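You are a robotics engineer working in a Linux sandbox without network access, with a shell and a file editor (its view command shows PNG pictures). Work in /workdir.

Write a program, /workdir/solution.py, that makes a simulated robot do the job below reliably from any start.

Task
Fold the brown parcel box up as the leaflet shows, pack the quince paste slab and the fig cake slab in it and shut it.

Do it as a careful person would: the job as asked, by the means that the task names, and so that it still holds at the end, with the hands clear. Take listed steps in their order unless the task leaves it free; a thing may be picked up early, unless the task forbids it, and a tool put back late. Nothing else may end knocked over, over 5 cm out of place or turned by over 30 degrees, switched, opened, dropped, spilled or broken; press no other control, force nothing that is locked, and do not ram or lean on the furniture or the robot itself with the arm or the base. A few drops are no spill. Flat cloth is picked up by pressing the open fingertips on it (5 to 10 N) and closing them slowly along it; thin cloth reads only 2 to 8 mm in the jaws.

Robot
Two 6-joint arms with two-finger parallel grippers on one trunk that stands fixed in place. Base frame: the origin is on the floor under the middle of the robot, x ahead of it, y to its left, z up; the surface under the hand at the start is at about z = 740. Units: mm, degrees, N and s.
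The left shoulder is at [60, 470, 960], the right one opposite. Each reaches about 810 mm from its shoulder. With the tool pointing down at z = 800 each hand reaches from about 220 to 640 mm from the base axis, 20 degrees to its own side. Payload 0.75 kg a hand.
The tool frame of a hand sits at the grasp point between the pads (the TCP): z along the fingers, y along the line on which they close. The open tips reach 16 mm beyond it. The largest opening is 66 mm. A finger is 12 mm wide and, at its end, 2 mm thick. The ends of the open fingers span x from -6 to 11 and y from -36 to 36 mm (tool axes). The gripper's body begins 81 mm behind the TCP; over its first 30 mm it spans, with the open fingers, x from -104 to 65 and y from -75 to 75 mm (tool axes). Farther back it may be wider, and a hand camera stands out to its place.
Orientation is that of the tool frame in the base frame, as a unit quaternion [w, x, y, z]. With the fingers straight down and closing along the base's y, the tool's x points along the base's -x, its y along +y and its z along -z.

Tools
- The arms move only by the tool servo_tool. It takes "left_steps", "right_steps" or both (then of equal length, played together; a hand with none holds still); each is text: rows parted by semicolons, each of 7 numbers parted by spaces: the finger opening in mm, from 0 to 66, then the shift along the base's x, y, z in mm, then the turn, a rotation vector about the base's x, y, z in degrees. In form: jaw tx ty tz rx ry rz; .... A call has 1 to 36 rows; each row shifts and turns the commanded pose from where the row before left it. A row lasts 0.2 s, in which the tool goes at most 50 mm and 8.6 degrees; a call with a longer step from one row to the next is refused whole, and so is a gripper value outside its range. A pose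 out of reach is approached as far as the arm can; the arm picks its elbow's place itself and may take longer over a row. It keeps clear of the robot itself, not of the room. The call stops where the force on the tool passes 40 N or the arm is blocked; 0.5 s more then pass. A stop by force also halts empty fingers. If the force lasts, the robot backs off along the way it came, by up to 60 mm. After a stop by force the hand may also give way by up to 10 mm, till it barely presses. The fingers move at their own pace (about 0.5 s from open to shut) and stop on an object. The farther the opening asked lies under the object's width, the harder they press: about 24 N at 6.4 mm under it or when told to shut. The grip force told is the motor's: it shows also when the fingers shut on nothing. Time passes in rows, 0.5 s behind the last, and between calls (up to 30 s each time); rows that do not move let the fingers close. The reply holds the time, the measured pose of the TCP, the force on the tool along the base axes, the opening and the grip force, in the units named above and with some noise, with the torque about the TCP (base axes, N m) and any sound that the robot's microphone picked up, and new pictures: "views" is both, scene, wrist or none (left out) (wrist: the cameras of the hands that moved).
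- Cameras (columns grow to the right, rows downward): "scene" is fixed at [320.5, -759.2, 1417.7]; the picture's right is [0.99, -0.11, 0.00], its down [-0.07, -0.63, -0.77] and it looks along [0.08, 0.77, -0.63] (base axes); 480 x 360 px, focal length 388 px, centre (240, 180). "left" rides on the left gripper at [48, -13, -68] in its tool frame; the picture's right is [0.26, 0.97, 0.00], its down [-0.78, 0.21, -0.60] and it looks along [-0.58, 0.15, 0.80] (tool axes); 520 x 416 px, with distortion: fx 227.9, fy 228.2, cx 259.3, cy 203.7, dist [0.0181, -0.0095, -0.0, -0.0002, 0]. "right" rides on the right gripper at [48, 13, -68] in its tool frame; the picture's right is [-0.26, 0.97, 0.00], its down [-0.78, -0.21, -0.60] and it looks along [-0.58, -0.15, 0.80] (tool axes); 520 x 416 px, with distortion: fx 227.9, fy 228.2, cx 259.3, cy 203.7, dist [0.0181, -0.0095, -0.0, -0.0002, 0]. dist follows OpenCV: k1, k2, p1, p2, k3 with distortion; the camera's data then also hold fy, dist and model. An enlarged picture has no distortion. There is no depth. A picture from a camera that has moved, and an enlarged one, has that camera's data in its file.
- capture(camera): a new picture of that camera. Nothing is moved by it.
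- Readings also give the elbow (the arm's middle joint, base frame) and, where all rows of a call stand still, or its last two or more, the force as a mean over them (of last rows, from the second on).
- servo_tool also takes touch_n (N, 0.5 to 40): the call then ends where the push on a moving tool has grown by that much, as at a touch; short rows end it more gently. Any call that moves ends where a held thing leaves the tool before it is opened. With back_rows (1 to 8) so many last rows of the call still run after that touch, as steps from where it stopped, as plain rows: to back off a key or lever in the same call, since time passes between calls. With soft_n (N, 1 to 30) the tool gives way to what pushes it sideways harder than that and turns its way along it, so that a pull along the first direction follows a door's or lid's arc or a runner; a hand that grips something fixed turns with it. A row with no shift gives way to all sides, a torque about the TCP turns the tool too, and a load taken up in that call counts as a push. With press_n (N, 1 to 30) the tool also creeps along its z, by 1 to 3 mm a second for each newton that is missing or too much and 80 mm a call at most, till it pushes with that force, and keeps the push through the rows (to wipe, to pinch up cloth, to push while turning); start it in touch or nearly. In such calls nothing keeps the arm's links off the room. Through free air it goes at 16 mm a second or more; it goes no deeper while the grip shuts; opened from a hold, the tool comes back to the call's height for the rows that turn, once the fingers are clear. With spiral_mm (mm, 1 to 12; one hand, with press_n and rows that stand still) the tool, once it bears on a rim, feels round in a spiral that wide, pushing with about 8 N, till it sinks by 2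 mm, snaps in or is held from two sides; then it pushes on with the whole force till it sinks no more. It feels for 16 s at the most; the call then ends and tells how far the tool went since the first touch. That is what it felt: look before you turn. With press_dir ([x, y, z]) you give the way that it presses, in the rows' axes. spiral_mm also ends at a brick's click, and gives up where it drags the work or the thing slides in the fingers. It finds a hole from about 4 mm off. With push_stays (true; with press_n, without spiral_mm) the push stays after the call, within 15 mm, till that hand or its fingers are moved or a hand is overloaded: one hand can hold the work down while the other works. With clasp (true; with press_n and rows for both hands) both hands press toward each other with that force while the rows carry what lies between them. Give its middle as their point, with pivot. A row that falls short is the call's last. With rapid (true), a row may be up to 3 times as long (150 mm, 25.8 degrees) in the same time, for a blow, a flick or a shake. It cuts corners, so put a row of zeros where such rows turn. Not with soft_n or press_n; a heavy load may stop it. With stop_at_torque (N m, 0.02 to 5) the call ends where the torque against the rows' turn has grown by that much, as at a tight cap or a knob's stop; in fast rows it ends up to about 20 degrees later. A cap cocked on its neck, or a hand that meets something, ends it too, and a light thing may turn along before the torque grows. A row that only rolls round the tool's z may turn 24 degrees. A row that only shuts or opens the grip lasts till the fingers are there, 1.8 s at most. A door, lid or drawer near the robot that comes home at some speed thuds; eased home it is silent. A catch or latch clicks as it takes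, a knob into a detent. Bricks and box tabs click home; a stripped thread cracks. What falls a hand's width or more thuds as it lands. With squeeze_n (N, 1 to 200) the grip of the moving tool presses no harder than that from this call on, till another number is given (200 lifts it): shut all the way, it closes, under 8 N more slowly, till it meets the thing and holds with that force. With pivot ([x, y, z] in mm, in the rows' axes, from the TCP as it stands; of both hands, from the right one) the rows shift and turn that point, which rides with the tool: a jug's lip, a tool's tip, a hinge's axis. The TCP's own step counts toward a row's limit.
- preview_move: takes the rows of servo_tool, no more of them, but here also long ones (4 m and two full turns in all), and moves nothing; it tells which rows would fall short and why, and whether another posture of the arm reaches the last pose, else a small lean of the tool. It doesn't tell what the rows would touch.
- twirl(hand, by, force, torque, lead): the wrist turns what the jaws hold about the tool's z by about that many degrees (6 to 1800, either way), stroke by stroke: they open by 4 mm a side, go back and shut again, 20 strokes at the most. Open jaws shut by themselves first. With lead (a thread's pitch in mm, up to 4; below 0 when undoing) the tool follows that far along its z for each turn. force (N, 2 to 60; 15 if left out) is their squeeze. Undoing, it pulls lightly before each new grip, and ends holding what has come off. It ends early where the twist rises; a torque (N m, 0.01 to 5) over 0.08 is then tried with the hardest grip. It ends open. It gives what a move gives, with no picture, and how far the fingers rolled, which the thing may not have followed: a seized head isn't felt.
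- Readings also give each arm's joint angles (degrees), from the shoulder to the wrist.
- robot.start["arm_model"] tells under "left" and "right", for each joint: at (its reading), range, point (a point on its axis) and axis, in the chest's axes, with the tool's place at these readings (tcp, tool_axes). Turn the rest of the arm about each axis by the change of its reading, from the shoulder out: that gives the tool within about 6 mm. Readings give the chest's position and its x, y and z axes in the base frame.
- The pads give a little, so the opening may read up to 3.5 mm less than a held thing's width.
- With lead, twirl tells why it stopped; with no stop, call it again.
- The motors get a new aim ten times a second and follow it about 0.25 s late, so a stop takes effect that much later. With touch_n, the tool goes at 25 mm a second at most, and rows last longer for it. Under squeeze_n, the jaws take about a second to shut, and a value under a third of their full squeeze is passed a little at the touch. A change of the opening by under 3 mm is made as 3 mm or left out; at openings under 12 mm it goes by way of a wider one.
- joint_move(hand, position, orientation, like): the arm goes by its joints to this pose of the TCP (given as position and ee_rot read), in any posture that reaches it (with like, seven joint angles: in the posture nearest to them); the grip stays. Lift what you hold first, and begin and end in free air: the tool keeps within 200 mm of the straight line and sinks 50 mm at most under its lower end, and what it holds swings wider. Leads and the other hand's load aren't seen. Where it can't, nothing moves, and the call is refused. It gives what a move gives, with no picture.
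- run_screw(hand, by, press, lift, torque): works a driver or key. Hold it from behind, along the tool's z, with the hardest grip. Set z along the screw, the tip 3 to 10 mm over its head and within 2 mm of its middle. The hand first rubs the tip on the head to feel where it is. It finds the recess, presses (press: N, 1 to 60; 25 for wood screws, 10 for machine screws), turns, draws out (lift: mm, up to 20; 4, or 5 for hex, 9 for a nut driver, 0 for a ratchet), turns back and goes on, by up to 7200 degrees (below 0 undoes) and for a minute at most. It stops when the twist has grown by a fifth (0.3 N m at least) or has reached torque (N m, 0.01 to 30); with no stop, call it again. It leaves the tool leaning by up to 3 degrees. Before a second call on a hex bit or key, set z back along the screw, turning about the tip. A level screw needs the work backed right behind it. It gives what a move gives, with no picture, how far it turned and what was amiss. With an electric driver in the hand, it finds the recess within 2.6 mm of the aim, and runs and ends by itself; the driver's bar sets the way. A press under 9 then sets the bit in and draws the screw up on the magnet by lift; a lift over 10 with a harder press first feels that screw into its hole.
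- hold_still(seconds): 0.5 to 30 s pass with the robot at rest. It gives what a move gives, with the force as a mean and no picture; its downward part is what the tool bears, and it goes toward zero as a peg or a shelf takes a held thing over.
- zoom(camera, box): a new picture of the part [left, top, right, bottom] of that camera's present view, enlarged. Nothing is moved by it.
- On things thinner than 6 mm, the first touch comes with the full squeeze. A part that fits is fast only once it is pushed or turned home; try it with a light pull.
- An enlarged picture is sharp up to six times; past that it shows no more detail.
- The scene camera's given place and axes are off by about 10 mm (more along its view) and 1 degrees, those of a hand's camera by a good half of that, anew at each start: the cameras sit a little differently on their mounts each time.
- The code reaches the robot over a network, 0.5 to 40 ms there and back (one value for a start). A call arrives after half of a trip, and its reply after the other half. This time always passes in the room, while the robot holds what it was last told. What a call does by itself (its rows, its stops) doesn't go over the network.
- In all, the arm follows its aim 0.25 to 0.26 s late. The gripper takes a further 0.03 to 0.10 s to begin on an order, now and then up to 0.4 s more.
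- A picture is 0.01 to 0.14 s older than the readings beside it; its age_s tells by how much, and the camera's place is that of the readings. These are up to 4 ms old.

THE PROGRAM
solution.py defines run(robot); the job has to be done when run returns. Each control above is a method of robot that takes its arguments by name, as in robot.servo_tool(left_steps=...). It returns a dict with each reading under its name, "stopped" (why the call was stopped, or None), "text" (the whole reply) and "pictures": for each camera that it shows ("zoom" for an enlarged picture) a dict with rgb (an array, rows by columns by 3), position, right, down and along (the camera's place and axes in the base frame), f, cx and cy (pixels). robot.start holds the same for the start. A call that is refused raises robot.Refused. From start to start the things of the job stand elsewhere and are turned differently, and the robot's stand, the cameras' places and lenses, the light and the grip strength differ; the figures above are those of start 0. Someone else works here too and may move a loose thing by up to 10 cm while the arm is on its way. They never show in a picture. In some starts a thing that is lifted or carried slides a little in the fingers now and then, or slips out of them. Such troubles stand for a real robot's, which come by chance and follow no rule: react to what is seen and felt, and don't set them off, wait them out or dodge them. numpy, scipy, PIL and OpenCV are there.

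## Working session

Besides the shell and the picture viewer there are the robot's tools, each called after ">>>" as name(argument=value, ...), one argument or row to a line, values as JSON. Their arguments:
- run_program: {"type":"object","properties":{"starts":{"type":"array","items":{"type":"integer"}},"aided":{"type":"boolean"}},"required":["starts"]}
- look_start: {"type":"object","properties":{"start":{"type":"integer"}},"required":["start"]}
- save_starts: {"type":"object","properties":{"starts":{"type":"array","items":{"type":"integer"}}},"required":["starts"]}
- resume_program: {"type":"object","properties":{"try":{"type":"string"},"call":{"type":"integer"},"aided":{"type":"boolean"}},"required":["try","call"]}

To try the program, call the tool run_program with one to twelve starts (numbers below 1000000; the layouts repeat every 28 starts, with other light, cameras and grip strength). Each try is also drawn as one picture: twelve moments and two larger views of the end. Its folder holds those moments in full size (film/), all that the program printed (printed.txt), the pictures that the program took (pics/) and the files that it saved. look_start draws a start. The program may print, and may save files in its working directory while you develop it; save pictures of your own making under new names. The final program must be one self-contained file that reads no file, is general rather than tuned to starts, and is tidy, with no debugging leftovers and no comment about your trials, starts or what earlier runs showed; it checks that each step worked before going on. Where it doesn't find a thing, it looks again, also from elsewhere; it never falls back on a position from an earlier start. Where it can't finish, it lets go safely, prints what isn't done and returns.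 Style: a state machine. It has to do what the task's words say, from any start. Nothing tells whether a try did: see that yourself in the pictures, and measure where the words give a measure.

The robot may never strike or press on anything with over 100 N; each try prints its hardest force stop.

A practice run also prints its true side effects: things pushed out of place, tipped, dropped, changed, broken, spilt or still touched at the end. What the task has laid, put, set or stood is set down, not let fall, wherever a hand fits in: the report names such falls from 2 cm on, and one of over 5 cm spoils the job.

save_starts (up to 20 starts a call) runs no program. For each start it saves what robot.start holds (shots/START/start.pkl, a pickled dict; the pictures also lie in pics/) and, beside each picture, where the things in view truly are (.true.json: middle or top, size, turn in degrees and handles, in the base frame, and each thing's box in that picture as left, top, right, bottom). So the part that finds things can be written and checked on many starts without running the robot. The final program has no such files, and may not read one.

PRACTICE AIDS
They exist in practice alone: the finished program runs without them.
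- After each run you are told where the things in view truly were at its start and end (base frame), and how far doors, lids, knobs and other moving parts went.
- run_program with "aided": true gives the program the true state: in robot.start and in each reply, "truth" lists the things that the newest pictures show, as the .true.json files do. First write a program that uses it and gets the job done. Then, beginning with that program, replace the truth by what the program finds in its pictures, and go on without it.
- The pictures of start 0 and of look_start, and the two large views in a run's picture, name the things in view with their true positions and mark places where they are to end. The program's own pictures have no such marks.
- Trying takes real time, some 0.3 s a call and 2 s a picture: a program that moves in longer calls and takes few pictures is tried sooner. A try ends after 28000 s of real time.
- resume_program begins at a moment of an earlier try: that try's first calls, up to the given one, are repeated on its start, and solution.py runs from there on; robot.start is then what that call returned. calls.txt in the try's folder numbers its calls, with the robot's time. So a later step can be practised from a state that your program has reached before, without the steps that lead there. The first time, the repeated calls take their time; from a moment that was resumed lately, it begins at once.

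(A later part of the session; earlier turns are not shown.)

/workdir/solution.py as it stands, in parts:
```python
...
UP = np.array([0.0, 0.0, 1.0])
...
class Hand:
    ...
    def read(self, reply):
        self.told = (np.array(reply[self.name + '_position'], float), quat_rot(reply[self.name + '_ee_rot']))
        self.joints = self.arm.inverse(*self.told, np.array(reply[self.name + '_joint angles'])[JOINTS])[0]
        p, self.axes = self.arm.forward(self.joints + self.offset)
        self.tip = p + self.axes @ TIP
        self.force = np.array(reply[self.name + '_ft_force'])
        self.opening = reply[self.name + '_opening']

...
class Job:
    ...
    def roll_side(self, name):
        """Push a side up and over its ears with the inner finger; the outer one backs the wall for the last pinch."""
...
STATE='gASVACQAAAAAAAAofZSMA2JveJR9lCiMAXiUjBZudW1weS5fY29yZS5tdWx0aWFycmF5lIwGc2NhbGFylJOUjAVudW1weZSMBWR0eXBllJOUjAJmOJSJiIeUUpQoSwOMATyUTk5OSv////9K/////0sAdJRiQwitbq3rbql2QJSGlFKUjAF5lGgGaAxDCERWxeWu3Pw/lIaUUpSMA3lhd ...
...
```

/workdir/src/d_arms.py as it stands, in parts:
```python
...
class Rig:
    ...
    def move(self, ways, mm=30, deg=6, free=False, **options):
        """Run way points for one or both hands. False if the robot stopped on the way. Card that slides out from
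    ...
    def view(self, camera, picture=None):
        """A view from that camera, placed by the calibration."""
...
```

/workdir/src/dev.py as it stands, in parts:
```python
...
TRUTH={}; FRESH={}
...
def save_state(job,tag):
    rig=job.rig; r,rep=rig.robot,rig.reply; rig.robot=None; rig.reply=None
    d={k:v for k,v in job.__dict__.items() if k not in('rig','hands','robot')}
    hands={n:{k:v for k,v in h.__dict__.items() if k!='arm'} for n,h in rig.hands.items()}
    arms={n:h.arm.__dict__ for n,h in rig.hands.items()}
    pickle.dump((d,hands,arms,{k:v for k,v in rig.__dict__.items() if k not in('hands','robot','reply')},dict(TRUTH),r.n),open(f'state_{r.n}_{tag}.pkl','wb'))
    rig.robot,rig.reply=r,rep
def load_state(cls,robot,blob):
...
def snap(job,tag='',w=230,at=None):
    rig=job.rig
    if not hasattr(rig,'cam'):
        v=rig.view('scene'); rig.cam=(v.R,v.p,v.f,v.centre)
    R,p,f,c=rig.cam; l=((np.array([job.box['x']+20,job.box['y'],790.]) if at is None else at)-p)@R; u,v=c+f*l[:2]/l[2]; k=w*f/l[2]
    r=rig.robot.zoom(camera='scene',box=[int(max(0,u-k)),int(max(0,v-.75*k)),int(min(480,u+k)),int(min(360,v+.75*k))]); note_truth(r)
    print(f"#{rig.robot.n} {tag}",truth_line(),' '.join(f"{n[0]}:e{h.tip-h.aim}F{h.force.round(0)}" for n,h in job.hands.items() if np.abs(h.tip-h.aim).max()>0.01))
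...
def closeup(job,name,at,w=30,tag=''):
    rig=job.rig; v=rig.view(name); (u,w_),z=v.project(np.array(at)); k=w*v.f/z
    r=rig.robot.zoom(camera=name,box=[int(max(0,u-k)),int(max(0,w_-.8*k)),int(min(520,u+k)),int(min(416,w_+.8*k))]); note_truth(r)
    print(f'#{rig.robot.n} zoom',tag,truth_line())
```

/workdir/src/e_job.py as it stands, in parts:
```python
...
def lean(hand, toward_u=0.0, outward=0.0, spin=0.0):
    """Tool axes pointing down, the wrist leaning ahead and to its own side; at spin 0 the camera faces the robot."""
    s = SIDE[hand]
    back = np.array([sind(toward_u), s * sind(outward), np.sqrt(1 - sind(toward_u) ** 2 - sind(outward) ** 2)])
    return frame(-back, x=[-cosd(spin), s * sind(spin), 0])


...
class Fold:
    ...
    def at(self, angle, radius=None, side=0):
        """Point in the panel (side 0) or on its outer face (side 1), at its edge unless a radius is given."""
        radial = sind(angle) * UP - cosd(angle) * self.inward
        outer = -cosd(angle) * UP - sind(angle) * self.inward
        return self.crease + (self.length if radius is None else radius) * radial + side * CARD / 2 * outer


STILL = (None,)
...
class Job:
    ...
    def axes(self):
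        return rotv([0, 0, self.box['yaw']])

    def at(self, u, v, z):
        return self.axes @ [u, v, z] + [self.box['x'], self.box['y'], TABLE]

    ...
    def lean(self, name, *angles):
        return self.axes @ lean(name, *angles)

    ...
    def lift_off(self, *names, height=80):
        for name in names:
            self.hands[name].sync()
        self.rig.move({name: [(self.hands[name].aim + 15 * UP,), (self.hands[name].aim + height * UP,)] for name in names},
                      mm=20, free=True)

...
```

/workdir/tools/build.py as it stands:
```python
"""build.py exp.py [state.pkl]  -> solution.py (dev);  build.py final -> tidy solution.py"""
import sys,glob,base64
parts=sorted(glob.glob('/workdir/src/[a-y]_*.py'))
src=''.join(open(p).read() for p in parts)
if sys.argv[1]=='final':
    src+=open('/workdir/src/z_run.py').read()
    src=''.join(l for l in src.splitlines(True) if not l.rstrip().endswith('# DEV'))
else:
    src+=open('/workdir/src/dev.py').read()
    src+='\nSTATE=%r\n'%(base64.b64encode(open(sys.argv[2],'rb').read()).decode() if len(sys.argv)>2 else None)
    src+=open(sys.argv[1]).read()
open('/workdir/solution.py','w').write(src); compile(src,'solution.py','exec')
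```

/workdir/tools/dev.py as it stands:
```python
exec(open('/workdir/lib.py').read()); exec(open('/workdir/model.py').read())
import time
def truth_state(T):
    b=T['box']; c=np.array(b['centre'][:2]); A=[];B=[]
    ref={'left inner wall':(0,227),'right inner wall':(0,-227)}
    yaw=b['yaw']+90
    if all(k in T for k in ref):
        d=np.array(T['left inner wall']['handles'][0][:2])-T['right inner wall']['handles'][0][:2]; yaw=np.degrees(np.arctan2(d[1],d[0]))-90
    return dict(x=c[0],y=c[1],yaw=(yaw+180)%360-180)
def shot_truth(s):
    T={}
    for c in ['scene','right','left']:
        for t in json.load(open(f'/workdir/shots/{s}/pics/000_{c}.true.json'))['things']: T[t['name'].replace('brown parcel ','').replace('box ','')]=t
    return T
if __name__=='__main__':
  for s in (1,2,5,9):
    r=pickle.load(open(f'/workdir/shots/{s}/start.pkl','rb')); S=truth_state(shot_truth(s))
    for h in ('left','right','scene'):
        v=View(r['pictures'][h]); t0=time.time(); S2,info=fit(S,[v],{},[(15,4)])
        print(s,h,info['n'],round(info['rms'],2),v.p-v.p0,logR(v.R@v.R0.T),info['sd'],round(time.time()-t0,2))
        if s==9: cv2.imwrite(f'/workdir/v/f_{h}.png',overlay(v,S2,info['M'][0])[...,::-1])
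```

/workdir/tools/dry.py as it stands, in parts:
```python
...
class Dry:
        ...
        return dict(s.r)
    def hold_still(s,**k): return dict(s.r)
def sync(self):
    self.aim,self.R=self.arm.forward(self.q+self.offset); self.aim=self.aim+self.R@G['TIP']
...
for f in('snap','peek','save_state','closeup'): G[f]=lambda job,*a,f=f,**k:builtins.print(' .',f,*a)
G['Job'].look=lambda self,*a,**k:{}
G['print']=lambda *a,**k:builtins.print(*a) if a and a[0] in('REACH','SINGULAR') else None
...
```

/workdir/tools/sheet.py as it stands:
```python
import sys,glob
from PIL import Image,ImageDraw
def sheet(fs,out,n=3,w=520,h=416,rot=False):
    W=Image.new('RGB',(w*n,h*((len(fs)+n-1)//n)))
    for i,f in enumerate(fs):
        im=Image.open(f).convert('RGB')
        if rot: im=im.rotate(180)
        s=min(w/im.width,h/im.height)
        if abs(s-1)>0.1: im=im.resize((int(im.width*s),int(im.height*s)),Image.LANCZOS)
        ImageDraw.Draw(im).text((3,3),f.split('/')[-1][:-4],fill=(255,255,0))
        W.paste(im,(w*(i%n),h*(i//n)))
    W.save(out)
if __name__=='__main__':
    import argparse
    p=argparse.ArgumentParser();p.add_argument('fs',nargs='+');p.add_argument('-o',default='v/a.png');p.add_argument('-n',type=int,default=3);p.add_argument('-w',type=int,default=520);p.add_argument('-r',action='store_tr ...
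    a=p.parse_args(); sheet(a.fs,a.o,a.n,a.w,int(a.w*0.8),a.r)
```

>>> resume_program(
  try="049_start0",
  call=176,
  aided=true,
)

```text
start 0: the program ran to its end; ended at 299 s after 6 calls; force stops 0; side effects: sweet box left back ear is still touched; picture: runs/053_start0/film.png
truly, at the start (base frame, mm): brown parcel box middle [331.0, 38.0, 741.0], turned -89.0 degrees; quince paste slab middle [463.0, 295.0, 750.0], turned -106.0 degrees; brown parcel box inside top [335.0, 38.0, 743.0], turned -89.0 degrees; fig cake slab middle [377.0, -335.0, 750.0], turned -114.0 degrees; brown parcel box left back ear middle [416.0, 160.0, 741.0], turned to 0.0 degrees (shut 90.0, open 0.0); brown parcel box right wall top middle [334.0, -129.0, 741.0], turned to 0.0 degrees (shut 90.0, open 0.0); brown parcel box right inner wall middle [335.0, -164.0, 741.0], turned to 0.0 degrees (shut 90.0, open 0.0); brown parcel box left wall top middle [327.0, 205.0, 741.0], turned to 0.0 degrees (shut 90.0, open 0.0); brown parcel box left inner wall middle [326.0, 240.0, 741.0], turned to 0.0 degrees (shut 90.0, open 0.0); brown parcel box right outer wall middle [334.0, -93.0, 741.0], turned to -0.0 degrees (shut 90.0, open 0.0); brown parcel box left outer wall middle [328.0, 169.0, 741.0], turned to -0.0 degrees (shut 90.0, open 0.0); brown parcel box right front ear middle [246.0, -84.0, 741.0], turned to -0.0 degrees (shut 90.0, open 0.0); brown parcel box left lid wing middle [505.0, 153.0, 741.0], turned to 0.0 degrees (shut 90.0, open 0.0); brown parcel box right back ear middle [421.0, -80.0, 741.0], turned to 0.0 degrees (shut 90.0, open 0.0); brown parcel box left front ear middle [241.0, 156.0, 741.0], turned to -0.0 degrees (shut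 90.0, open 0.0); brown parcel box back wall middle [420.0, 40.0, 741.0], turned to -0.0 degrees (shut 90.0, open 0.0)
truly, at the end (base frame, mm): brown parcel box middle [360.0, 3.0, 741.0], turned -90.0 degrees; quince paste slab middle [463.0, 295.0, 750.0], turned -106.0 degrees; brown parcel box inside top [364.0, 3.0, 743.0], turned -90.0 degrees; fig cake slab middle [377.0, -335.0, 750.0], turned -114.0 degrees; brown parcel box left back ear middle [391.0, 97.0, 772.0], turned to 90.8 degrees (shut 90.0, open 0.0); brown parcel box left outer wall middle [361.0, 134.0, 742.0], turned to 0.7 degrees (shut 90.0, open 0.0); brown parcel box right wall top middle [359.0, -93.0, 808.0], turned to 69.3 degrees (shut 90.0, open 0.0); brown parcel box left wall top middle [361.0, 169.0, 743.0], turned to 9.4 degrees (shut 90.0, open 0.0); brown parcel box left inner wall middle [361.0, 172.0, 776.0], turned to 80.7 degrees (shut 90.0, open 0.0); brown parcel box right inner wall middle [359.0, -89.0, 777.0], turned to 109.6 degrees (shut 90.0, open 0.0); brown parcel box right outer wall middle [359.0, -96.0, 774.0], turned to 89.9 degrees (shut 90.0, open 0.0); brown parcel box right lid wing middle [415.0, -109.0, 862.0], turned to -1.3 degrees (shut 90.0, open 0.0); brown parcel box left front ear middle [273.0, 123.0, 743.0], turned to 1.3 degrees (shut 90.0, open 0.0); brown parcel box back wall middle [416.0, 2.0, 774.0], turned to 91.3 degrees (shut 90.0, open 0.0); brown parcel box left lid wing middle [415.0, 113.0, 862.0], turned to 0.0 degrees (shut 90.0, open 0.0); brown parcel box right front ear middle [272.0, -117.0, 742.0], turned to 0.1 degrees (shut 90.0, open 0.0)
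truly, parts that move: brown parcel box left back ear turns from 90 (shut) to 0 (open) degrees: 0 at the start, 0 to 91 on the way, 90.8 at the end; brown parcel box right wall top turns from 90 (shut) to 0 (open) degrees: 0 at the start, 0 to 69.6 on the way, 69.3 at the end; brown parcel box right inner wall turns from 90 (shut) to 0 (open) degrees: 0 at the start, 0 to 110.7 on the way, 109.6 at the end; brown parcel box left wall top turns from 90 (shut) to 0 (open) degrees: 0 at the start, 0 to 9.4 on the way, 9.4 at the end; brown parcel box left inner wall turns from 90 (shut) to 0 (open) degrees: 0 at the start, 0 to 80.7 on the way, 80.7 at the end; brown parcel box right outer wall turns from 90 (shut) to 0 (open) degrees: -0 at the start, -0 to 90 on the way, 89.9 at the end; brown parcel box left outer wall turns from 90 (shut) to 0 (open) degrees: -0 at the start, -0 to 0.7 on the way, 0.7 at the end; brown parcel box right front ear turns from 90 (shut) to 0 (open) degrees: -0 at the start, -0 to 0.1 on the way, 0.1 at the end
#180 zoom  T[360,3,741 y0 t0] back=91 lbe=91 li=81 lt=9 ri=110 ro=90 rt=69
#182 zoom  T[360,3,741 y0 t0] back=91 lbe=91 li=81 lt=9 ri=110 ro=90 rt=69
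```

```bash
cd /workdir && ls runs/053_start0/pics; python3 tools/sheet.py runs/053_start0/pics/*_zoom.png $(ls runs/053_start0/pics/*_right.png | tail -1) -n 2 -w 640
```

```text
220_zoom.json
220_zoom.png
224_right.json
224_right.png
225_zoom.json
225_zoom.png
226_right.json
226_right.png
227_zoom.json
227_zoom.png
```

View /workdir/v/a.png

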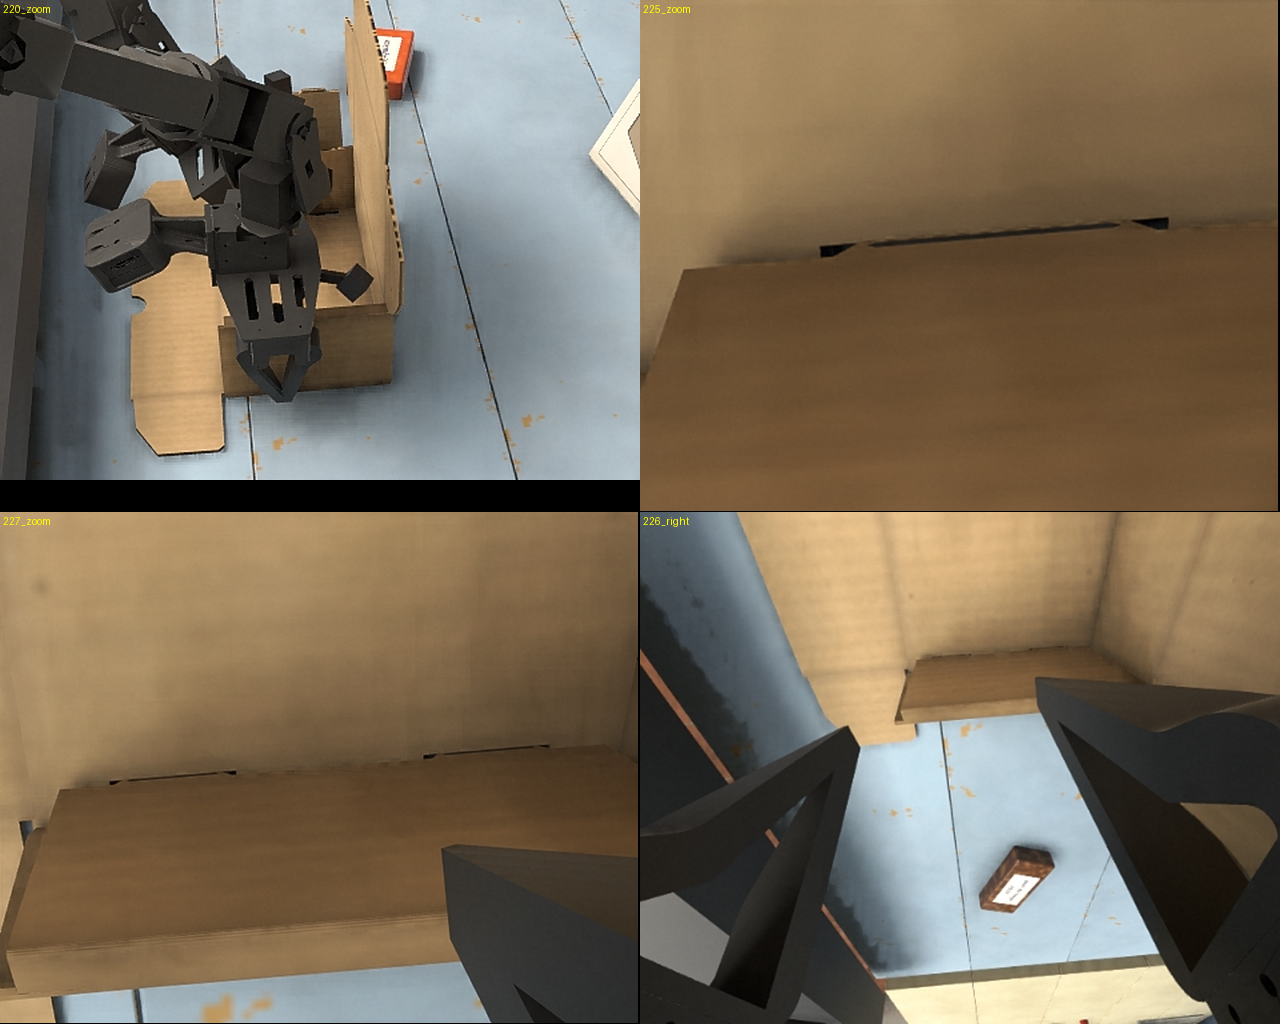

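```bash
cd /workdir && ls runs/053_start0/*.pkl && cat > exp.py <<'EOF'
def run(robot):
    job=load_state(Job,robot,STATE); rig=job.rig; n='right'; h=job.hands[n]
    def p(tag): rig.view(n); print(tag,rig.robot.n,job.axes.T@(h.tip-job.at(0,0,0)),h.force,*[TRUTH[k]['now'] for k in('right outer','right top','right inner')])
    R=job.lean(n,-5,0,-90)
    rig.move({n:[(job.at(-32,-88,82),R,0),STILL,STILL]},free=True); p('over')
    for z in (72,68,64,60,56,52,48):
        if not rig.move({n:[(job.at(-32,-88,z),),STILL]},mm=2): break
        p(f'z{z}')
    rig.move({n:[(job.at(-32,-88,85),),STILL]},free=True); p('off')
    rig.move({n:[(job.at(-36,-85,90),job.lean(n,-5,0,-80),66),STILL,STILL]},free=True)
    closeup(job,n,job.at(-30,-91,3),22)
    save_state(job,'look')
EOF
python3 tools/build.py exp.py runs/053_start0/state_182_look.pkl && python3 tools/dry.py | grep -v '^ \.'
```

```text
runs/053_start0/state_182_look.pklTraceback (most recent call last):
  File "/workdir/tools/dry.py", line 31, in <module>
    G['run'](Dry())
    ~~~~~~~~^^^^^^^
  File "<string>", line 847, in run
  File "<string>", line 845, in p
  File "<string>", line 486, in view
  File "<string>", line 807, in __getattr__
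AttributeError: 'Dry' object has no attribute 'capture'
```

>>> resume_program(
  try="053_start0",
  call=182,
  aided=true,
)

```text
start 0: the program ran to its end; ended at 313 s after 21 calls; force stops 1, the hardest at 48 N; side effects: sweet box left back ear is still touched; picture: runs/054_start0/film.png
truly, at the start (base frame, mm): brown parcel box middle [331.0, 38.0, 741.0], turned -89.0 degrees; quince paste slab middle [463.0, 295.0, 750.0], turned -106.0 degrees; brown parcel box inside top [335.0, 38.0, 743.0], turned -89.0 degrees; fig cake slab middle [377.0, -335.0, 750.0], turned -114.0 degrees; brown parcel box left back ear middle [416.0, 160.0, 741.0], turned to 0.0 degrees (shut 90.0, open 0.0); brown parcel box right wall top middle [334.0, -129.0, 741.0], turned to 0.0 degrees (shut 90.0, open 0.0); brown parcel box right inner wall middle [335.0, -164.0, 741.0], turned to 0.0 degrees (shut 90.0, open 0.0); brown parcel box left wall top middle [327.0, 205.0, 741.0], turned to 0.0 degrees (shut 90.0, open 0.0); brown parcel box left inner wall middle [326.0, 240.0, 741.0], turned to 0.0 degrees (shut 90.0, open 0.0); brown parcel box right outer wall middle [334.0, -93.0, 741.0], turned to -0.0 degrees (shut 90.0, open 0.0); brown parcel box left outer wall middle [328.0, 169.0, 741.0], turned to -0.0 degrees (shut 90.0, open 0.0); brown parcel box right front ear middle [246.0, -84.0, 741.0], turned to -0.0 degrees (shut 90.0, open 0.0); brown parcel box left lid wing middle [505.0, 153.0, 741.0], turned to 0.0 degrees (shut 90.0, open 0.0); brown parcel box right back ear middle [421.0, -80.0, 741.0], turned to 0.0 degrees (shut 90.0, open 0.0); brown parcel box left front ear middle [241.0, 156.0, 741.0], turned to -0.0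 degrees (shut 90.0, open 0.0); brown parcel box back wall middle [420.0, 40.0, 741.0], turned to -0.0 degrees (shut 90.0, open 0.0)
truly, at the end (base frame, mm): brown parcel box middle [360.0, 2.0, 742.0], turned -91.0 degrees; quince paste slab middle [463.0, 295.0, 750.0], turned -106.0 degrees; brown parcel box inside top [364.0, 2.0, 743.0], turned -91.0 degrees; fig cake slab middle [377.0, -335.0, 750.0], turned -114.0 degrees; brown parcel box left back ear middle [392.0, 96.0, 772.0], turned to 90.6 degrees (shut 90.0, open 0.0); brown parcel box left outer wall middle [362.0, 133.0, 742.0], turned to 0.7 degrees (shut 90.0, open 0.0); brown parcel box right wall top middle [359.0, -93.0, 808.0], turned to 70.9 degrees (shut 90.0, open 0.0); brown parcel box left wall top middle [362.0, 169.0, 743.0], turned to 9.4 degrees (shut 90.0, open 0.0); brown parcel box left inner wall middle [362.0, 172.0, 776.0], turned to 80.7 degrees (shut 90.0, open 0.0); brown parcel box right inner wall middle [359.0, -89.0, 777.0], turned to 108.1 degrees (shut 90.0, open 0.0); brown parcel box right outer wall middle [359.0, -96.0, 774.0], turned to 89.8 degrees (shut 90.0, open 0.0); brown parcel box right lid wing middle [414.0, -109.0, 862.0], turned to -1.3 degrees (shut 90.0, open 0.0); brown parcel box left front ear middle [274.0, 123.0, 743.0], turned to 1.3 degrees (shut 90.0, open 0.0); brown parcel box back wall middle [416.0, 2.0, 774.0], turned to 91.3 degrees (shut 90.0, open 0.0); brown parcel box left lid wing middle [416.0, 113.0, 862.0], turned to 0.0 degrees (shut 90.0, open 0.0); brown parcel box right front ear middle [271.0, -117.0, 742.0], turned to 0.1 degrees (shut 90.0, open 0.0)
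truly, parts that move: brown parcel box left back ear turns from 90 (shut) to 0 (open) degrees: 0 at the start, 0 to 91 on the way, 90.6 at the end; brown parcel box right wall top turns from 90 (shut) to 0 (open) degrees: 0 at the start, 0 to 72.6 on the way, 70.9 at the end; brown parcel box right inner wall turns from 90 (shut) to 0 (open) degrees: 0 at the start, 0 to 109.7 on the way, 108.1 at the end; brown parcel box left wall top turns from 90 (shut) to 0 (open) degrees: 0 at the start, 0 to 9.4 on the way, 9.4 at the end; brown parcel box left inner wall turns from 90 (shut) to 0 (open) degrees: 0 at the start, 0 to 80.7 on the way, 80.7 at the end; brown parcel box right outer wall turns from 90 (shut) to 0 (open) degrees: -0 at the start, -0 to 89.9 on the way, 89.8 at the end; brown parcel box left outer wall turns from 90 (shut) to 0 (open) degrees: -0 at the start, -0 to 0.7 on the way, 0.7 at the end; brown parcel box right front ear turns from 90 (shut) to 0 (open) degrees: -0 at the start, -0 to 0.1 on the way, 0.1 at the end
over 184 [-33.9 -87.7  81.3] [ 2.9  4.8 -1.6] 89.9 69.3 109.6
z72 186 [-31.1 -89.   73.5] [-0.1  0.7  3.3] 89.9 69.3 109.6
z68 188 [-30.5 -89.5  69.7] [0.  1.6 2.1] 89.9 69.3 109.6
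z64 190 [-30.4 -89.3  69.2] [-1.3 -1.6 16.9] 89.9 70.4 108.6
z60 192 [-30.2 -89.1  69. ] [-3.7 -4.2 20.1] 89.8 71.3 107.7
z56 194 [-30.  -89.   68.9] [-6.2 -7.7 27.4] 89.8 72.1 107.0
z52 196 [-29.9 -89.   68.9] [-9.4 -9.8 32.7] 89.7 72.6 106.5
NOTE stopped in row 3 (right hand): the force on the tool passed its limit at 48 N (the reading []
off 200 [-32.6 -88.7  77.9] [ 1.   1.  -4.8] 89.8 70.9 108.1
#203 zoom  T[360,2,742 y-1 t0] back=91 lbe=91 li=81 lt=9 ri=108 ro=90 rt=71
```

```bash
cd /workdir && for r in 043 044 047 048 049 050; do echo == $r; cut -c1-200 runs/${r}_start0/printed.txt | grep -v '^ *look' | tail -14; done; python3 tools/sheet.py runs/053_start0/pics/225_zoom.png $(ls runs/054_start0/pics/*_zoom.png | tail -1) -n 2 -w 760
```

```text
== 043
#141 entered [-0.6  0.5  0.3] [-4.  4.  3.] 44.0 T[358,-6,741 y0 t0] back=92 lbe=89 li=108 lo=39 lt=12 rbe=89
#143 upright [ 2.7  3.7 -1.8] [-6. 12.  4.] 44.7 T[358,-6,741 y0 t0] back=92 lbe=89 li=86 lo=85 lt=6 lw=-3 rbe=89
#145 half [ 1.   0.8 -0. ] [-3.  4.  2.] 35.0 T[358,-6,741 y0 t0] back=92 lbe=90 li=129 lo=90 lt=16 lw=-2 rbe=89
#147 down [ 1.4 -3.   0.8] [  5. -10.  -2.] 20.6 T[358,-6,741 y0 t0] back=92 lbe=90 li=135 lo=90 lt=26 lw=-2 rbe=88
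#149 pinch [ 0.9 -4.4 -0. ] [  6. -14.  -3.] 16.5 T[358,-5,741 y0 t0] back=92 lbe=90 li=132 lo=91 lt=34 lw=-3 rbe=88
#151 pushed [ 1.1 -1.9  6.1] [-3.  1. 12.] 11.3 T[358,-5,741 y0 t0] back=91 lbe=90 li=128 lo=90 lt=47 rbe=88
#152 rolled T[358,-5,741 y0 t0] back=91 lbe=90 li=127 lo=90 lt=48 rbe=88 l:e[ 1.1 -1.9  6.1]F[-3.  1. 12.] r:e[-0.6 -0.4  0.2]F[ 2.  1. 13.]
#154 open [1.3 1.2 0.6] [ 1. -3.  4.] 24.5 T[358,-5,741 y0 t0] back=91 lbe=90 li=127 lo=90 lt=44 rbe=88
== 044
#154 full [ 1.  -0.2  5.1] [-4.  2. 12.] 8.1 T[358,-5,741 y0 t0] back=91 lbe=90 li=124 lo=90 lt=55 rbe=88
24.5
#156 13 [ 1.1 -0.2 10.8] [-7.  3. 23.] 8.1 T[358,-5,741 y0 t0] back=91 lbe=90 li=122 lo=90 lt=57 rbe=88
#158 7 [ 1.5 -0.6 16.4] [-8.  9. 32.] 8.1 T[358,-5,741 y0 t0] back=91 lbe=90 li=121 lo=90 lt=58 rbe=88
#160 open14 [-0.3  2.4 -4. ] [ 0. -3. -5.] 15.0 T[357,-4,742 y0 t0] back=91 lbe=90 li=123 lo=90 lt=55 rbe=89
#162 open [-0.5  2.9 -4. ] [ 1. -2. -3.] 30.1 T[357,-4,741 y0 t0] back=91 lbe=90 li=121 lo=90 lt=50 rbe=89
#163  T[357,-4,741 y0 t0] back=91 lbe=90 li=121 lo=90 lt=50 rbe=89 l:e[-0.5  2.9 -4. ]F[ 1. -2. -3.] r:e[-0.7  0.5  0.2]F[ 0.  2. 15.]
== 047
#150 upright [ 0.3 -0.5  0.1] [-4. -5.  2.] 63.8 T[360,0,741 y0 t0] back=92 lbe=90 li=81 lt=9 rbe=89 ri=11 ro=72 rt=32 rw=-3
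#152 broken [ 1.7 -1.5  0.7] [-4. -6.  6.] 63.8 T[360,0,741 y0 t0] back=92 lbe=90 li=81 lt=9 rbe=89 ri=19 ro=81 rt=76 rw=-2
#154 level [ 4.3 -5.8  0.4] [ -7. -15.   9.] 59.4 T[361,0,741 y0 t0] back=91 lbe=90 li=81 lt=9 rbe=89 ri=24 ro=84 rt=79
NOTE stopped in row 7 (right hand): the held thing left the tool; the commanded pose is now the measured one ['stopped in row 7 (right hand): the held thing left the tool; the commanded pose is now th
#156 half [0. 0. 0.] [-2. -1.  0.] 43.8 T[361,0,741 y0 t0] back=91 lbe=89 li=81 lt=9 rbe=91 ri=24 ro=90 rt=99
#158 down [5.8 2.1 9.5] [ 6. 10.  6.] 20.6 T[361,2,741 y0 t0] back=91 lbe=90 li=81 lt=9 rbe=90 ri=61 ro=90 rt=99
#160 pinch [5.8 4.6 9.6] [ 7. 10.  5.] 19.7 T[361,2,741 y0 t0] back=91 lbe=90 li=81 lt=9 rbe=90 ri=63 ro=90 rt=98
#161 rolled T[361,2,741 y0 t0] back=91 lbe=90 li=81 lt=9 rbe=90 ri=63 ro=90 rt=98 l:e[ 0.5  0.8 -0. ]F[ 1.  3. 16.] r:e[5.8 4.5 9.6]F[ 7. 10.  5.]
#163 open [5.6 4.4 9.6] [-1. -1.  1.] 39.8 T[361,2,741 y0 t0] back=91 lbe=90 li=81 lt=9 rbe=90 ri=51 ro=89 rt=97
== 048
#150 upright [ 0.3 -0.5  0.1] [-4. -5.  2.] 63.8 T[360,0,741 y0 t0] back=92 lbe=90 li=81 lt=9 rbe=89 ri=11 ro=72 rt=32 rw=-3
#152 broken [ 1.7 -1.5  0.7] [-4. -6.  6.] 63.8 T[360,0,741 y0 t0] back=92 lbe=90 li=81 lt=9 rbe=89 ri=19 ro=81 rt=76 rw=-2
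#154 half [ 2.7 -2.  -0.3] [-2. -6.  5.] 44.0 T[360,1,741 y0 t0] back=91 lbe=90 li=81 lt=9 rbe=89 ri=55 ro=88 rt=86
NOTE stopped in row 2 (right hand): the held thing left the tool; the commanded pose is now the measured one ['stopped in row 2 (right hand): the held thing left the tool; the commanded pose is now th
#158 down [ 2.2 -1.   2.6] [-3. -6.  4.] 31.2 T[360,1,741 y0 t0] back=91 lbe=90 li=81 lt=9 rbe=90 ri=62 ro=90 rt=94
#160 pinch [1.7 2.2 3.2] [3. 4. 2.] 13.9 T[360,2,741 y0 t0] back=91 lbe=91 li=81 lt=9 rbe=90 ri=104 ro=90 rt=71
#161 rolled T[360,3,741 y0 t0] back=91 lbe=91 li=81 lt=9 rbe=90 ri=110 ro=90 rt=69 l:e[0.2 0.6 0. ]F[ 3.  3. 13.] r:e[1.7 2.2 3.2]F[3. 4. 2.]
#163 open [ 1.9 -0.4  2.7] [ 4.  6. -1.] 40.5 T[360,3,741 y0 t0] back=91 lbe=91 li=81 lt=9 rbe=90 ri=93 ro=89 rt=70
== 049
       69.4 110.7
#165 12 g=12.6 [2.2 0.  3.1] [4. 6. 3.] 8.5 T[360,3,741 y0 t0] back=91 lbe=91 li=81 lt=9 rbe=90 ri=111 ro=90 rt=69
       69.4 110.7
#167 7 g=7.8 [2.2 0.  3.1] [3. 7. 2.] 8.8 T[360,3,741 y0 t0] back=91 lbe=91 li=81 lt=9 rbe=90 ri=111 ro=90 rt=69
       69.4 110.7
#169 down8 g=8.1 [ 2.5 -0.1  9.1] [-2. -1. 14.] 9.0 T[360,3,741 y0 t0] back=91 lbe=91 li=81 lt=9 rbe=90 ri=110 ro=90 rt=70
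       69.5 110.5
#171 20 g=24.1 [ 2.5 -0.2  8.9] [-6. -6. 14.] 8.3 T[360,3,741 y0 t0] back=91 lbe=91 li=81 lt=9 rbe=90 ri=110 ro=90 rt=70
       69.6 110.5
#173 down16 g=23.6 [ 2.7 -0.2 16.8] [ -8. -10.  24.] 8.3 T[360,3,741 y0 t0] back=91 lbe=91 li=81 lt=9 rbe=90 ri=110 ro=90 rt=70
       69.6 110.5
#175 open g=0.2 [-1.1 -5.9 -5.4] [ 1.  2. -5.] 30.2 T[360,3,741 y0 t0] back=91 lbe=91 li=81 lt=9 rbe=90 ri=110 ro=90 rt=69
       69.3 109.7
#176  T[360,3,741 y0 t0] back=91 lbe=91 li=81 lt=9 rbe=90 ri=110 ro=90 rt=69 l:e[-0.1  0.6 -0.1]F[ 1.  2. 15.] r:e[-1.1 -5.9 -5.4]F[ 1.  2. -5.]
== 050
       55.1 66.6
NOTE  ["right joints allow a turn about the tool's z of=[300.0, -50.0]"]
#169 z62 g=16.4 [0.5 2.3 5.9] [1. 0. 8.] 0.0 T[360,2,741 y0 t0] back=91 lbe=90 li=81 lt=9 ri=66 ro=88 rt=57 rw=-3
       57.0 65.8
NOTE  ["right joints allow a turn about the tool's z of=[300.0, -50.0]"]
#171 z54 g=16.8 [-0.6  4.5  4.5] [2. 3. 6.] 0.0 T[360,2,741 y0 t0] back=91 lbe=90 li=81 lt=9 ri=79 ro=88 rt=72
       72.5 78.8
NOTE  ["right joints allow a turn about the tool's z of=[300.0, -50.0]"]
#173 z46 g=16.5 [-1.1  5.7  7. ] [1. 5. 9.] 0.0 T[360,2,741 y0 t0] back=91 lbe=90 li=81 lt=9 ri=87 ro=88 rt=72
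       72.1 86.8
NOTE  ["right joints allow a turn about the tool's z of=[300.0, -50.0]"]
#175 off g=16.2 [0. 0. 0.] [-0.  0. -4.] 0.0 T[359,0,741 y0 t0] back=92 lbe=89 li=81 lt=9 ri=58 ro=51 rt=52
       52.4 58.3
#176  T[359,0,741 y0 t0] back=92 lbe=89 li=81 lt=9 ri=58 ro=51 rt=52 l:e[-1.1 -0.6 -1.2]F[ 1. -0. 14.]
```

View /workdir/v/a.png

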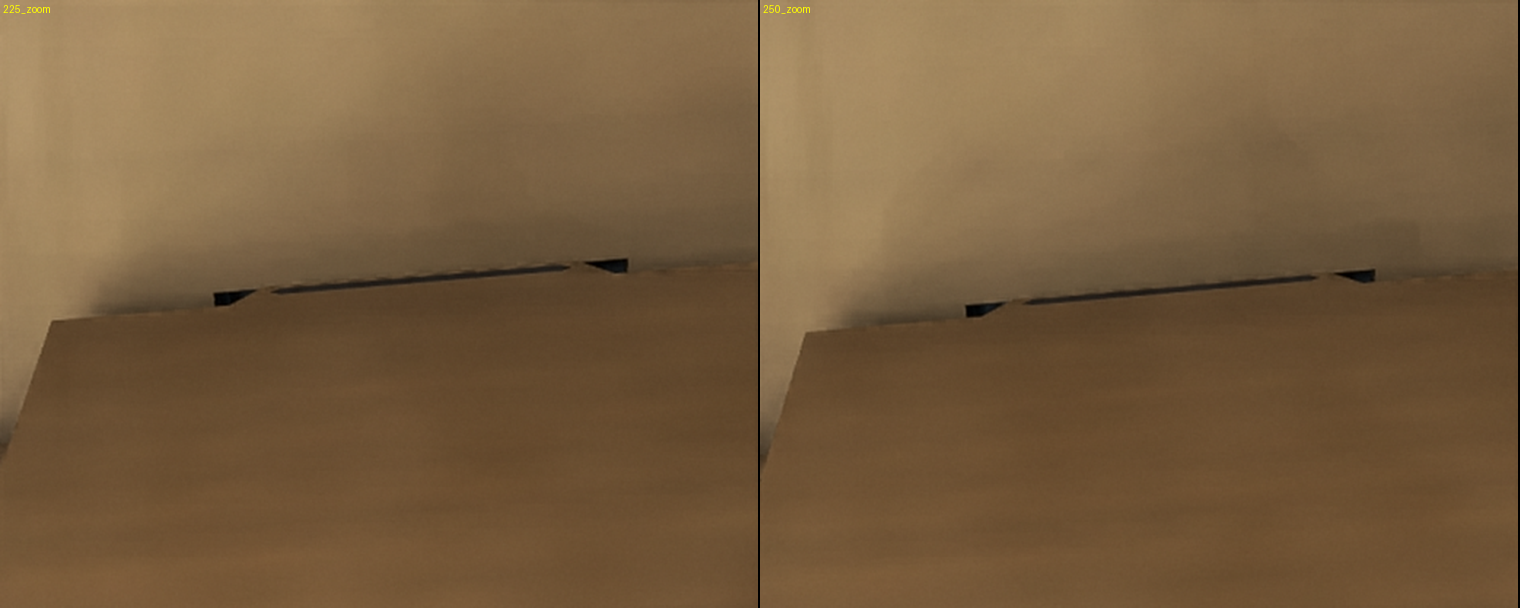

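```bash
cd /workdir && head -c 600 runs/052_start0/printed.txt; echo; grep -il 'click\|sound\|heard' runs/*/printed.txt runs/*/calls.txt | head; python3 - <<'EOF'
import json
t=json.load(open('/workdir/shots/0/pics/000_scene.true.json'))
for x in t['things']: print(x)
print({k:v for k,v in t.items() if k!='things'})
EOF
```

```text
['stopped', 'text', 't', 'left_position', 'left_ee_rot', 'left_ft_force', 'left_still pressing with', 'left_torque', 'left_opening', 'left_gripper_force', 'left_joint angles', 'left_elbow', 'right_position', 'right_ee_rot', 'right_ft_force', 'right_torque', 'right_opening', 'right_gripper_force', 'right_joint angles', 'right_elbow', 'chest position', 'chest axes', '2.69 times; it has an f, cx and cy of its own', 'truth', 'pictures', 'arm_model']
down8 163 8.3 [-3.1 -2.5 25.1] 90.0 69.4 110.7 {"right joints allow a turn about the tool's z of": [300.0, -50.0]} ["right joints allow a turn about t
{'name': 'brown parcel box', 'centre': [331.0, 38.0, 741.0], 'size': [196.0, 113.0, 3.0], 'yaw': -89.0, 'tilt': 0, 'foot_top_z': [740.0, 743.0], 'box': [191, 160, 239, 211]}
{'name': 'quince paste slab', 'centre': [463.0, 295.0, 750.0], 'size': [88.0, 50.0, 21.0], 'yaw': -106.0, 'tilt': 0, 'foot_top_z': [740.0, 761.0], 'box': [239, 117, 258, 137]}
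{'name': 'brown parcel box inside', 'top': [335.0, 38.0, 743.0], 'size': [152.0, 86.0], 'yaw': -89.0}
{'name': 'fig cake slab', 'centre': [377.0, -335.0, 750.0], 'size': [100.0, 44.0, 20.0], 'yaw': -114.0, 'tilt': 0, 'foot_top_z': [740.0, 760.0], 'box': [231, 275, 265, 327]}
{'name': 'brown parcel box left back ear', 'centre': [416.0, 160.0, 741.0], 'handles': [[411.0, 179.0, 741.0]], 'moves': 'turns', 'axis': [1.0, 0.02, 0.0], 'pivot': [418.0, 135.0, 741.0], 'now': 0.0, 'shut_open': [90.0, 0.0], 'box': [229, 149, 251, 160]}
{'name': 'brown parcel box right wall top', 'centre': [334.0, -129.0, 741.0], 'moves': 'turns', 'axis': [-1.0, -0.02, 0.0], 'pivot': [334.0, -125.0, 741.0], 'now': 0.0, 'shut_open': [90.0, 0.0], 'box': [197, 225, 242, 232]}
{'name': 'brown parcel box right inner wall', 'centre': [335.0, -164.0, 741.0], 'handles': [[336.0, -188.0, 741.0]], 'moves': 'turns', 'axis': [-1.0, -0.02, 0.0], 'pivot': [334.0, -132.0, 741.0], 'now': 0.0, 'shut_open': [90.0, 0.0], 'box': [197, 227, 245, 253]}
{'name': 'brown parcel box left wall top', 'centre': [327.0, 205.0, 741.0], 'moves': 'turns', 'axis': [1.0, 0.02, 0.0], 'pivot': [327.0, 201.0, 741.0], 'now': 0.0, 'shut_open': [90.0, 0.0], 'box': [191, 146, 226, 150]}
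{'name': 'brown parcel box left inner wall', 'centre': [326.0, 240.0, 741.0], 'handles': [[326.0, 265.0, 741.0]], 'moves': 'turns', 'axis': [1.0, 0.02, 0.0], 'pivot': [327.0, 208.0, 741.0], 'now': 0.0, 'shut_open': [90.0, 0.0], 'box': [191, 134, 226, 149]}
{'name': 'brown parcel box right outer wall', 'centre': [334.0, -93.0, 741.0], 'moves': 'turns', 'axis': [-1.0, -0.02, 0.0], 'pivot': [333.0, -60.0, 741.0], 'now': -0.0, 'shut_open': [90.0, 0.0], 'box': [194, 206, 243, 231]}
{'name': 'brown parcel box left outer wall', 'centre': [328.0, 169.0, 741.0], 'moves': 'turns', 'axis': [1.0, 0.02, 0.0], 'pivot': [329.0, 136.0, 741.0], 'now': -0.0, 'shut_open': [90.0, 0.0], 'box': [190, 147, 230, 163]}
{'name': 'brown parcel box right front ear', 'centre': [246.0, -84.0, 741.0], 'handles': [[250.0, -103.0, 741.0]], 'moves': 'turns', 'axis': [-1.0, -0.02, 0.0], 'pivot': [243.0, -59.0, 741.0], 'now': -0.0, 'shut_open': [90.0, 0.0], 'box': [169, 210, 194, 228]}
{'name': 'brown parcel box left lid wing', 'centre': [505.0, 153.0, 741.0], 'handles': [[516.0, 177.0, 741.0]], 'moves': 'turns', 'axis': [1.0, 0.02, 0.0], 'pivot': [504.0, 129.0, 741.0], 'now': 0.0, 'shut_open': [90.0, 0.0], 'box': [253, 146, 287, 160]}
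{'name': 'brown parcel box right back ear', 'centre': [421.0, -80.0, 741.0], 'handles': [[418.0, -99.0, 741.0]], 'moves': 'turns', 'axis': [-1.0, -0.02, 0.0], 'pivot': [423.0, -55.0, 741.0], 'now': 0.0, 'shut_open': [90.0, 0.0], 'box': [240, 203, 264, 220]}
{'name': 'brown parcel box left front ear', 'centre': [241.0, 156.0, 741.0], 'handles': [[244.0, 176.0, 741.0]], 'moves': 'turns', 'axis': [1.0, 0.02, 0.0], 'pivot': [239.0, 131.0, 741.0], 'now': -0.0, 'shut_open': [90.0, 0.0], 'box': [169, 153, 190, 166]}
{'name': 'brown parcel box back wall', 'centre': [420.0, 40.0, 741.0], 'moves': 'turns', 'axis': [0.02, -1.0, 0.0], 'pivot': [387.0, 39.0, 741.0], 'now': -0.0, 'shut_open': [90.0, 0.0], 'box': [230, 158, 264, 206]}
{'time_s': 0.0}
```

```bash
cd /workdir && python3 - <<'EOF'
s=open('tools/dry.py').read()
s=s.replace("    def hold_still(s,**k): return dict(s.r)\n","    def hold_still(s,**k): return dict(s.r)\n")
s=s.replace("G['Job'].look=","G['Rig'].view=lambda self,*a,**k:None\nG['Job'].look=")
open('tools/dry.py','w').write(s)
EOF
sed -n '/^def run/,$p' runs/048_start0/solution.py
cat > exp.py <<'EOF'
def run(robot):
    job=load_state(Job,robot,STATE); rig=job.rig; n='right'; h=job.hands[n]
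    def p(tag): rig.view(n); print(tag,rig.robot.n,job.axes.T@(h.tip-job.at(0,0,0)),h.force,h.opening,*[TRUTH[k]['now'] for k in('right outer','right top','right inner')])
    job.roll_side(n); p('rolled')
    a=h.aim
    for sq in (12,6,4.5,3.5):
        rig.move({n:[(None,None,0)]*4},squeeze_n=sq); p(f'sq{sq}')
    for d in (5,10,15):
        rig.move({n:[(a-d*UP,),STILL]},mm=2); p(f'down{d}')
EOF
python3 tools/build.py exp.py runs/046_start0/state_147_lifted.pkl && python3 tools/dry.py | grep -v '^ \.'
```

```text
def run(robot):
    job=load_state(Job,robot,STATE); rig=job.rig
    job.roll_side('right'); snap(job,'rolled'); save_state(job,'rolled')
    rig.move({'right':[(None,None,40),STILL,STILL]}); peek(job,'right','open')
```

>>> resume_program(
  try="046_start0",
  call=147,
  aided=true,
)

```text
start 0: the program ran to its end; ended at 287 s after 26 calls; force stops 0; side effects: sweet box is still touched; sweet box left back ear is still touched; sweet box right side is still touched; sweet box right inner is still touched; picture: runs/055_start0/film.png
truly, at the start (base frame, mm): brown parcel box middle [331.0, 38.0, 741.0], turned -89.0 degrees; quince paste slab middle [463.0, 295.0, 750.0], turned -106.0 degrees; brown parcel box inside top [335.0, 38.0, 743.0], turned -89.0 degrees; fig cake slab middle [377.0, -335.0, 750.0], turned -114.0 degrees; brown parcel box left back ear middle [416.0, 160.0, 741.0], turned to 0.0 degrees (shut 90.0, open 0.0); brown parcel box right wall top middle [334.0, -129.0, 741.0], turned to 0.0 degrees (shut 90.0, open 0.0); brown parcel box right inner wall middle [335.0, -164.0, 741.0], turned to 0.0 degrees (shut 90.0, open 0.0); brown parcel box left wall top middle [327.0, 205.0, 741.0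], turned to 0.0 degrees (shut 90.0, open 0.0); brown parcel box left inner wall middle [326.0, 240.0, 741.0], turned to 0.0 degrees (shut 90.0, open 0.0); brown parcel box right outer wall middle [334.0, -93.0, 741.0], turned to -0.0 degrees (shut 90.0, open 0.0); brown parcel box left outer wall middle [328.0, 169.0, 741.0], turned to -0.0 degrees (shut 90.0, open 0.0); brown parcel box right front ear middle [246.0, -84.0, 741.0], turned to -0.0 degrees (shut 90.0, open 0.0); brown parcel box left lid wing middle [505.0, 153.0, 741.0], turned to 0.0 degrees (shut 90.0, open 0.0); brown parcel box right back ear middle [421.0, -80.0, 741.0], turned to 0.0 degrees (shut 90.0, open 0.0); brown parcel box left front ear middle [241.0, 156.0, 741.0], turned to -0.0 degrees (shut 90.0, open 0.0); brown parcel box back wall middle [420.0, 40.0, 741.0], turned to -0.0 degrees (shut 90.0, open 0.0)
truly, at the end (base frame, mm): brown parcel box middle [360.0, 1.0, 741.0], turned -90.0 degrees; quince paste slab middle [463.0, 295.0, 750.0], turned -106.0 degrees; brown parcel box inside top [364.0, 1.0, 743.0], turned -90.0 degrees; fig cake slab middle [377.0, -335.0, 750.0], turned -114.0 degrees; brown parcel box left back ear middle [390.0, 96.0, 772.0], turned to 90.2 degrees (shut 90.0, open 0.0); brown parcel box right outer wall middle [360.0, -97.0, 774.0], turned to 90.0 degrees (shut 90.0, open 0.0); brown parcel box right inner wall middle [360.0, -91.0, 777.0], turned to 110.3 degrees (shut 90.0, open 0.0); brown parcel box left outer wall middle [360.0, 132.0, 742.0], turned to 0.7 degrees (shut 90.0, open 0.0); brown parcel box right wall top middle [360.0, -94.0, 808.0], turned to 69.7 degrees (shut 90.0, open 0.0); brown parcel box right back ear middle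 [391.0, -94.0, 772.0], turned to 89.6 degrees (shut 90.0, open 0.0); brown parcel box right front ear middle [272.0, -119.0, 742.0], turned to 0.1 degrees (shut 90.0, open 0.0); brown parcel box left wall top middle [360.0, 168.0, 743.0], turned to 9.4 degrees (shut 90.0, open 0.0); brown parcel box left inner wall middle [360.0, 171.0, 776.0], turned to 80.7 degrees (shut 90.0, open 0.0); brown parcel box left front ear middle [272.0, 121.0, 743.0], turned to 1.3 degrees (shut 90.0, open 0.0); brown parcel box back wall middle [416.0, 1.0, 774.0], turned to 91.3 degrees (shut 90.0, open 0.0); brown parcel box left lid wing middle [415.0, 112.0, 862.0], turned to 0.0 degrees (shut 90.0, open 0.0)
truly, parts that move: brown parcel box left back ear turns from 90 (shut) to 0 (open) degrees: 0 at the start, 0 to 90.3 on the way, 90.2 at the end; brown parcel box right wall top turns from 90 (shut) to 0 (open) degrees: 0 at the start, 0 to 99.1 on the way, 69.7 at the end; brown parcel box right inner wall turns from 90 (shut) to 0 (open) degrees: 0 at the start, 0 to 110.8 on the way, 110.3 at the end; brown parcel box left wall top turns from 90 (shut) to 0 (open) degrees: 0 at the start, 0 to 9.4 on the way, 9.4 at the end; brown parcel box left inner wall turns from 90 (shut) to 0 (open) degrees: 0 at the start, 0 to 80.7 on the way, 80.7 at the end; brown parcel box right outer wall turns from 90 (shut) to 0 (open) degrees: -0 at the start, -0 to 90.4 on the way, 90 at the end; brown parcel box left outer wall turns from 90 (shut) to 0 (open) degrees: -0 at the start, -0 to 0.9 on the way, 0.7 at the end; brown parcel box right front ear turns from 90 (shut) to 0 (open) degrees: -0 at the start, -0 to 0.1 on the way, 0.1 at the end
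#150 upright [-0.1 -0.2  0.3] [-3. -4.  2.] 63.8 T[360,0,742 y0 t0] back=92 lbe=90 li=81 lt=9 rbe=89 ri=11 ro=72 rt=33 rw=-3
#152 broken [ 1.2 -1.2  0.6] [-3. -6.  6.] 64.0 T[360,0,741 y0 t0] back=92 lbe=90 li=81 lt=9 rbe=89 ri=19 ro=81 rt=76 rw=-2
#154 half [ 2.3 -1.7  0. ] [-3. -6.  4.] 44.2 T[360,0,741 y0 t0] back=91 lbe=90 li=81 lt=9 rbe=90 ri=41 ro=90 rt=98
#156 down [ 1.2 -2.1  0.6] [ -3. -10.   6.] 28.3 T[360,1,741 y0 t0] back=91 lbe=90 li=81 lt=9 rbe=90 ri=62 ro=90 rt=98
#158 pinch [ 0.3 -1.5  1.2] [1. 4. 3.] 8.3 T[360,1,741 y0 t0] back=91 lbe=90 li=81 lt=9 rbe=90 ri=111 ro=90 rt=69
rolled 159 [-17.7 -96.2  16.2] [1.2 3.7 3.2] 8.3 90.0 69.3 110.8
sq12 161 [-17.7 -96.2  16.2] [3.7 7.2 2.2] 8.5 90.0 69.3 110.7
sq6 163 [-17.7 -96.2  16.2] [4.1 6.9 0.5] 8.8 90.0 69.3 110.7
sq4.5 165 [-17.7 -96.2  16.2] [3.6 7.3 1.8] 9.0 90.0 69.3 110.7
sq3.5 167 [-17.7 -96.3  16.2] [4.7 7.5 2. ] 9.0 90.0 69.3 110.7
down5 169 [-17.8 -96.2  11.6] [-2.1  0.5  6.2] 9.2 90.0 69.6 110.5
down10 171 [-17.9 -96.4   6.8] [-0.7  0.6  6.3] 9.5 90.0 69.7 110.3
down15 173 [-17.9 -96.5   2.1] [-2.9  0.3  8. ] 9.5 90.0 69.7 110.3
```

```bash
cd /workdir && ls runs/054_start0/*.pkl && cat > exp.py <<'EOF'
def run(robot):
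    job=load_state(Job,robot,STATE); rig=job.rig; n='right'; h=job.hands[n]; L=job.hands['left']
    def p(tag): rig.view(n); rig.view('scene'); print(tag,rig.robot.n,job.axes.T@(h.tip-job.at(0,0,0)),h.force,L.force,*[TRUTH[k]['now'] for k in('back','right outer','right top','right inner')])
    R=job.lean(n,-5,0,-90)
    rig.move({n:[(job.at(-32,-88,82),R,0),STILL,STILL]},free=True); p('over')
    L.sync(); a=L.aim
    for d in (1,2.5):
        rig.move({'left':[(a+d*UP+[0.5*d,0,0],),STILL,STILL]}); p(f'ease{d}')
    for z in (68,62,56):
        if not rig.move({n:[(job.at(-32,-88,z),),STILL]},mm=2): break
        p(f'z{z}')
    rig.move({n:[(job.at(-32,-88,85),),STILL]},free=True); p('off')
    rig.move({'left':[(None,None,30),STILL,STILL]}); p('let go')
    job.lift_off('left',height=120); p('away')
    snap(job); save_state(job,'free')
EOF
python3 tools/build.py exp.py runs/054_start0/state_203_look.pkl && python3 tools/dry.py | grep -v '^ \.'
```

```text
runs/054_start0/state_203_look.pkl
```

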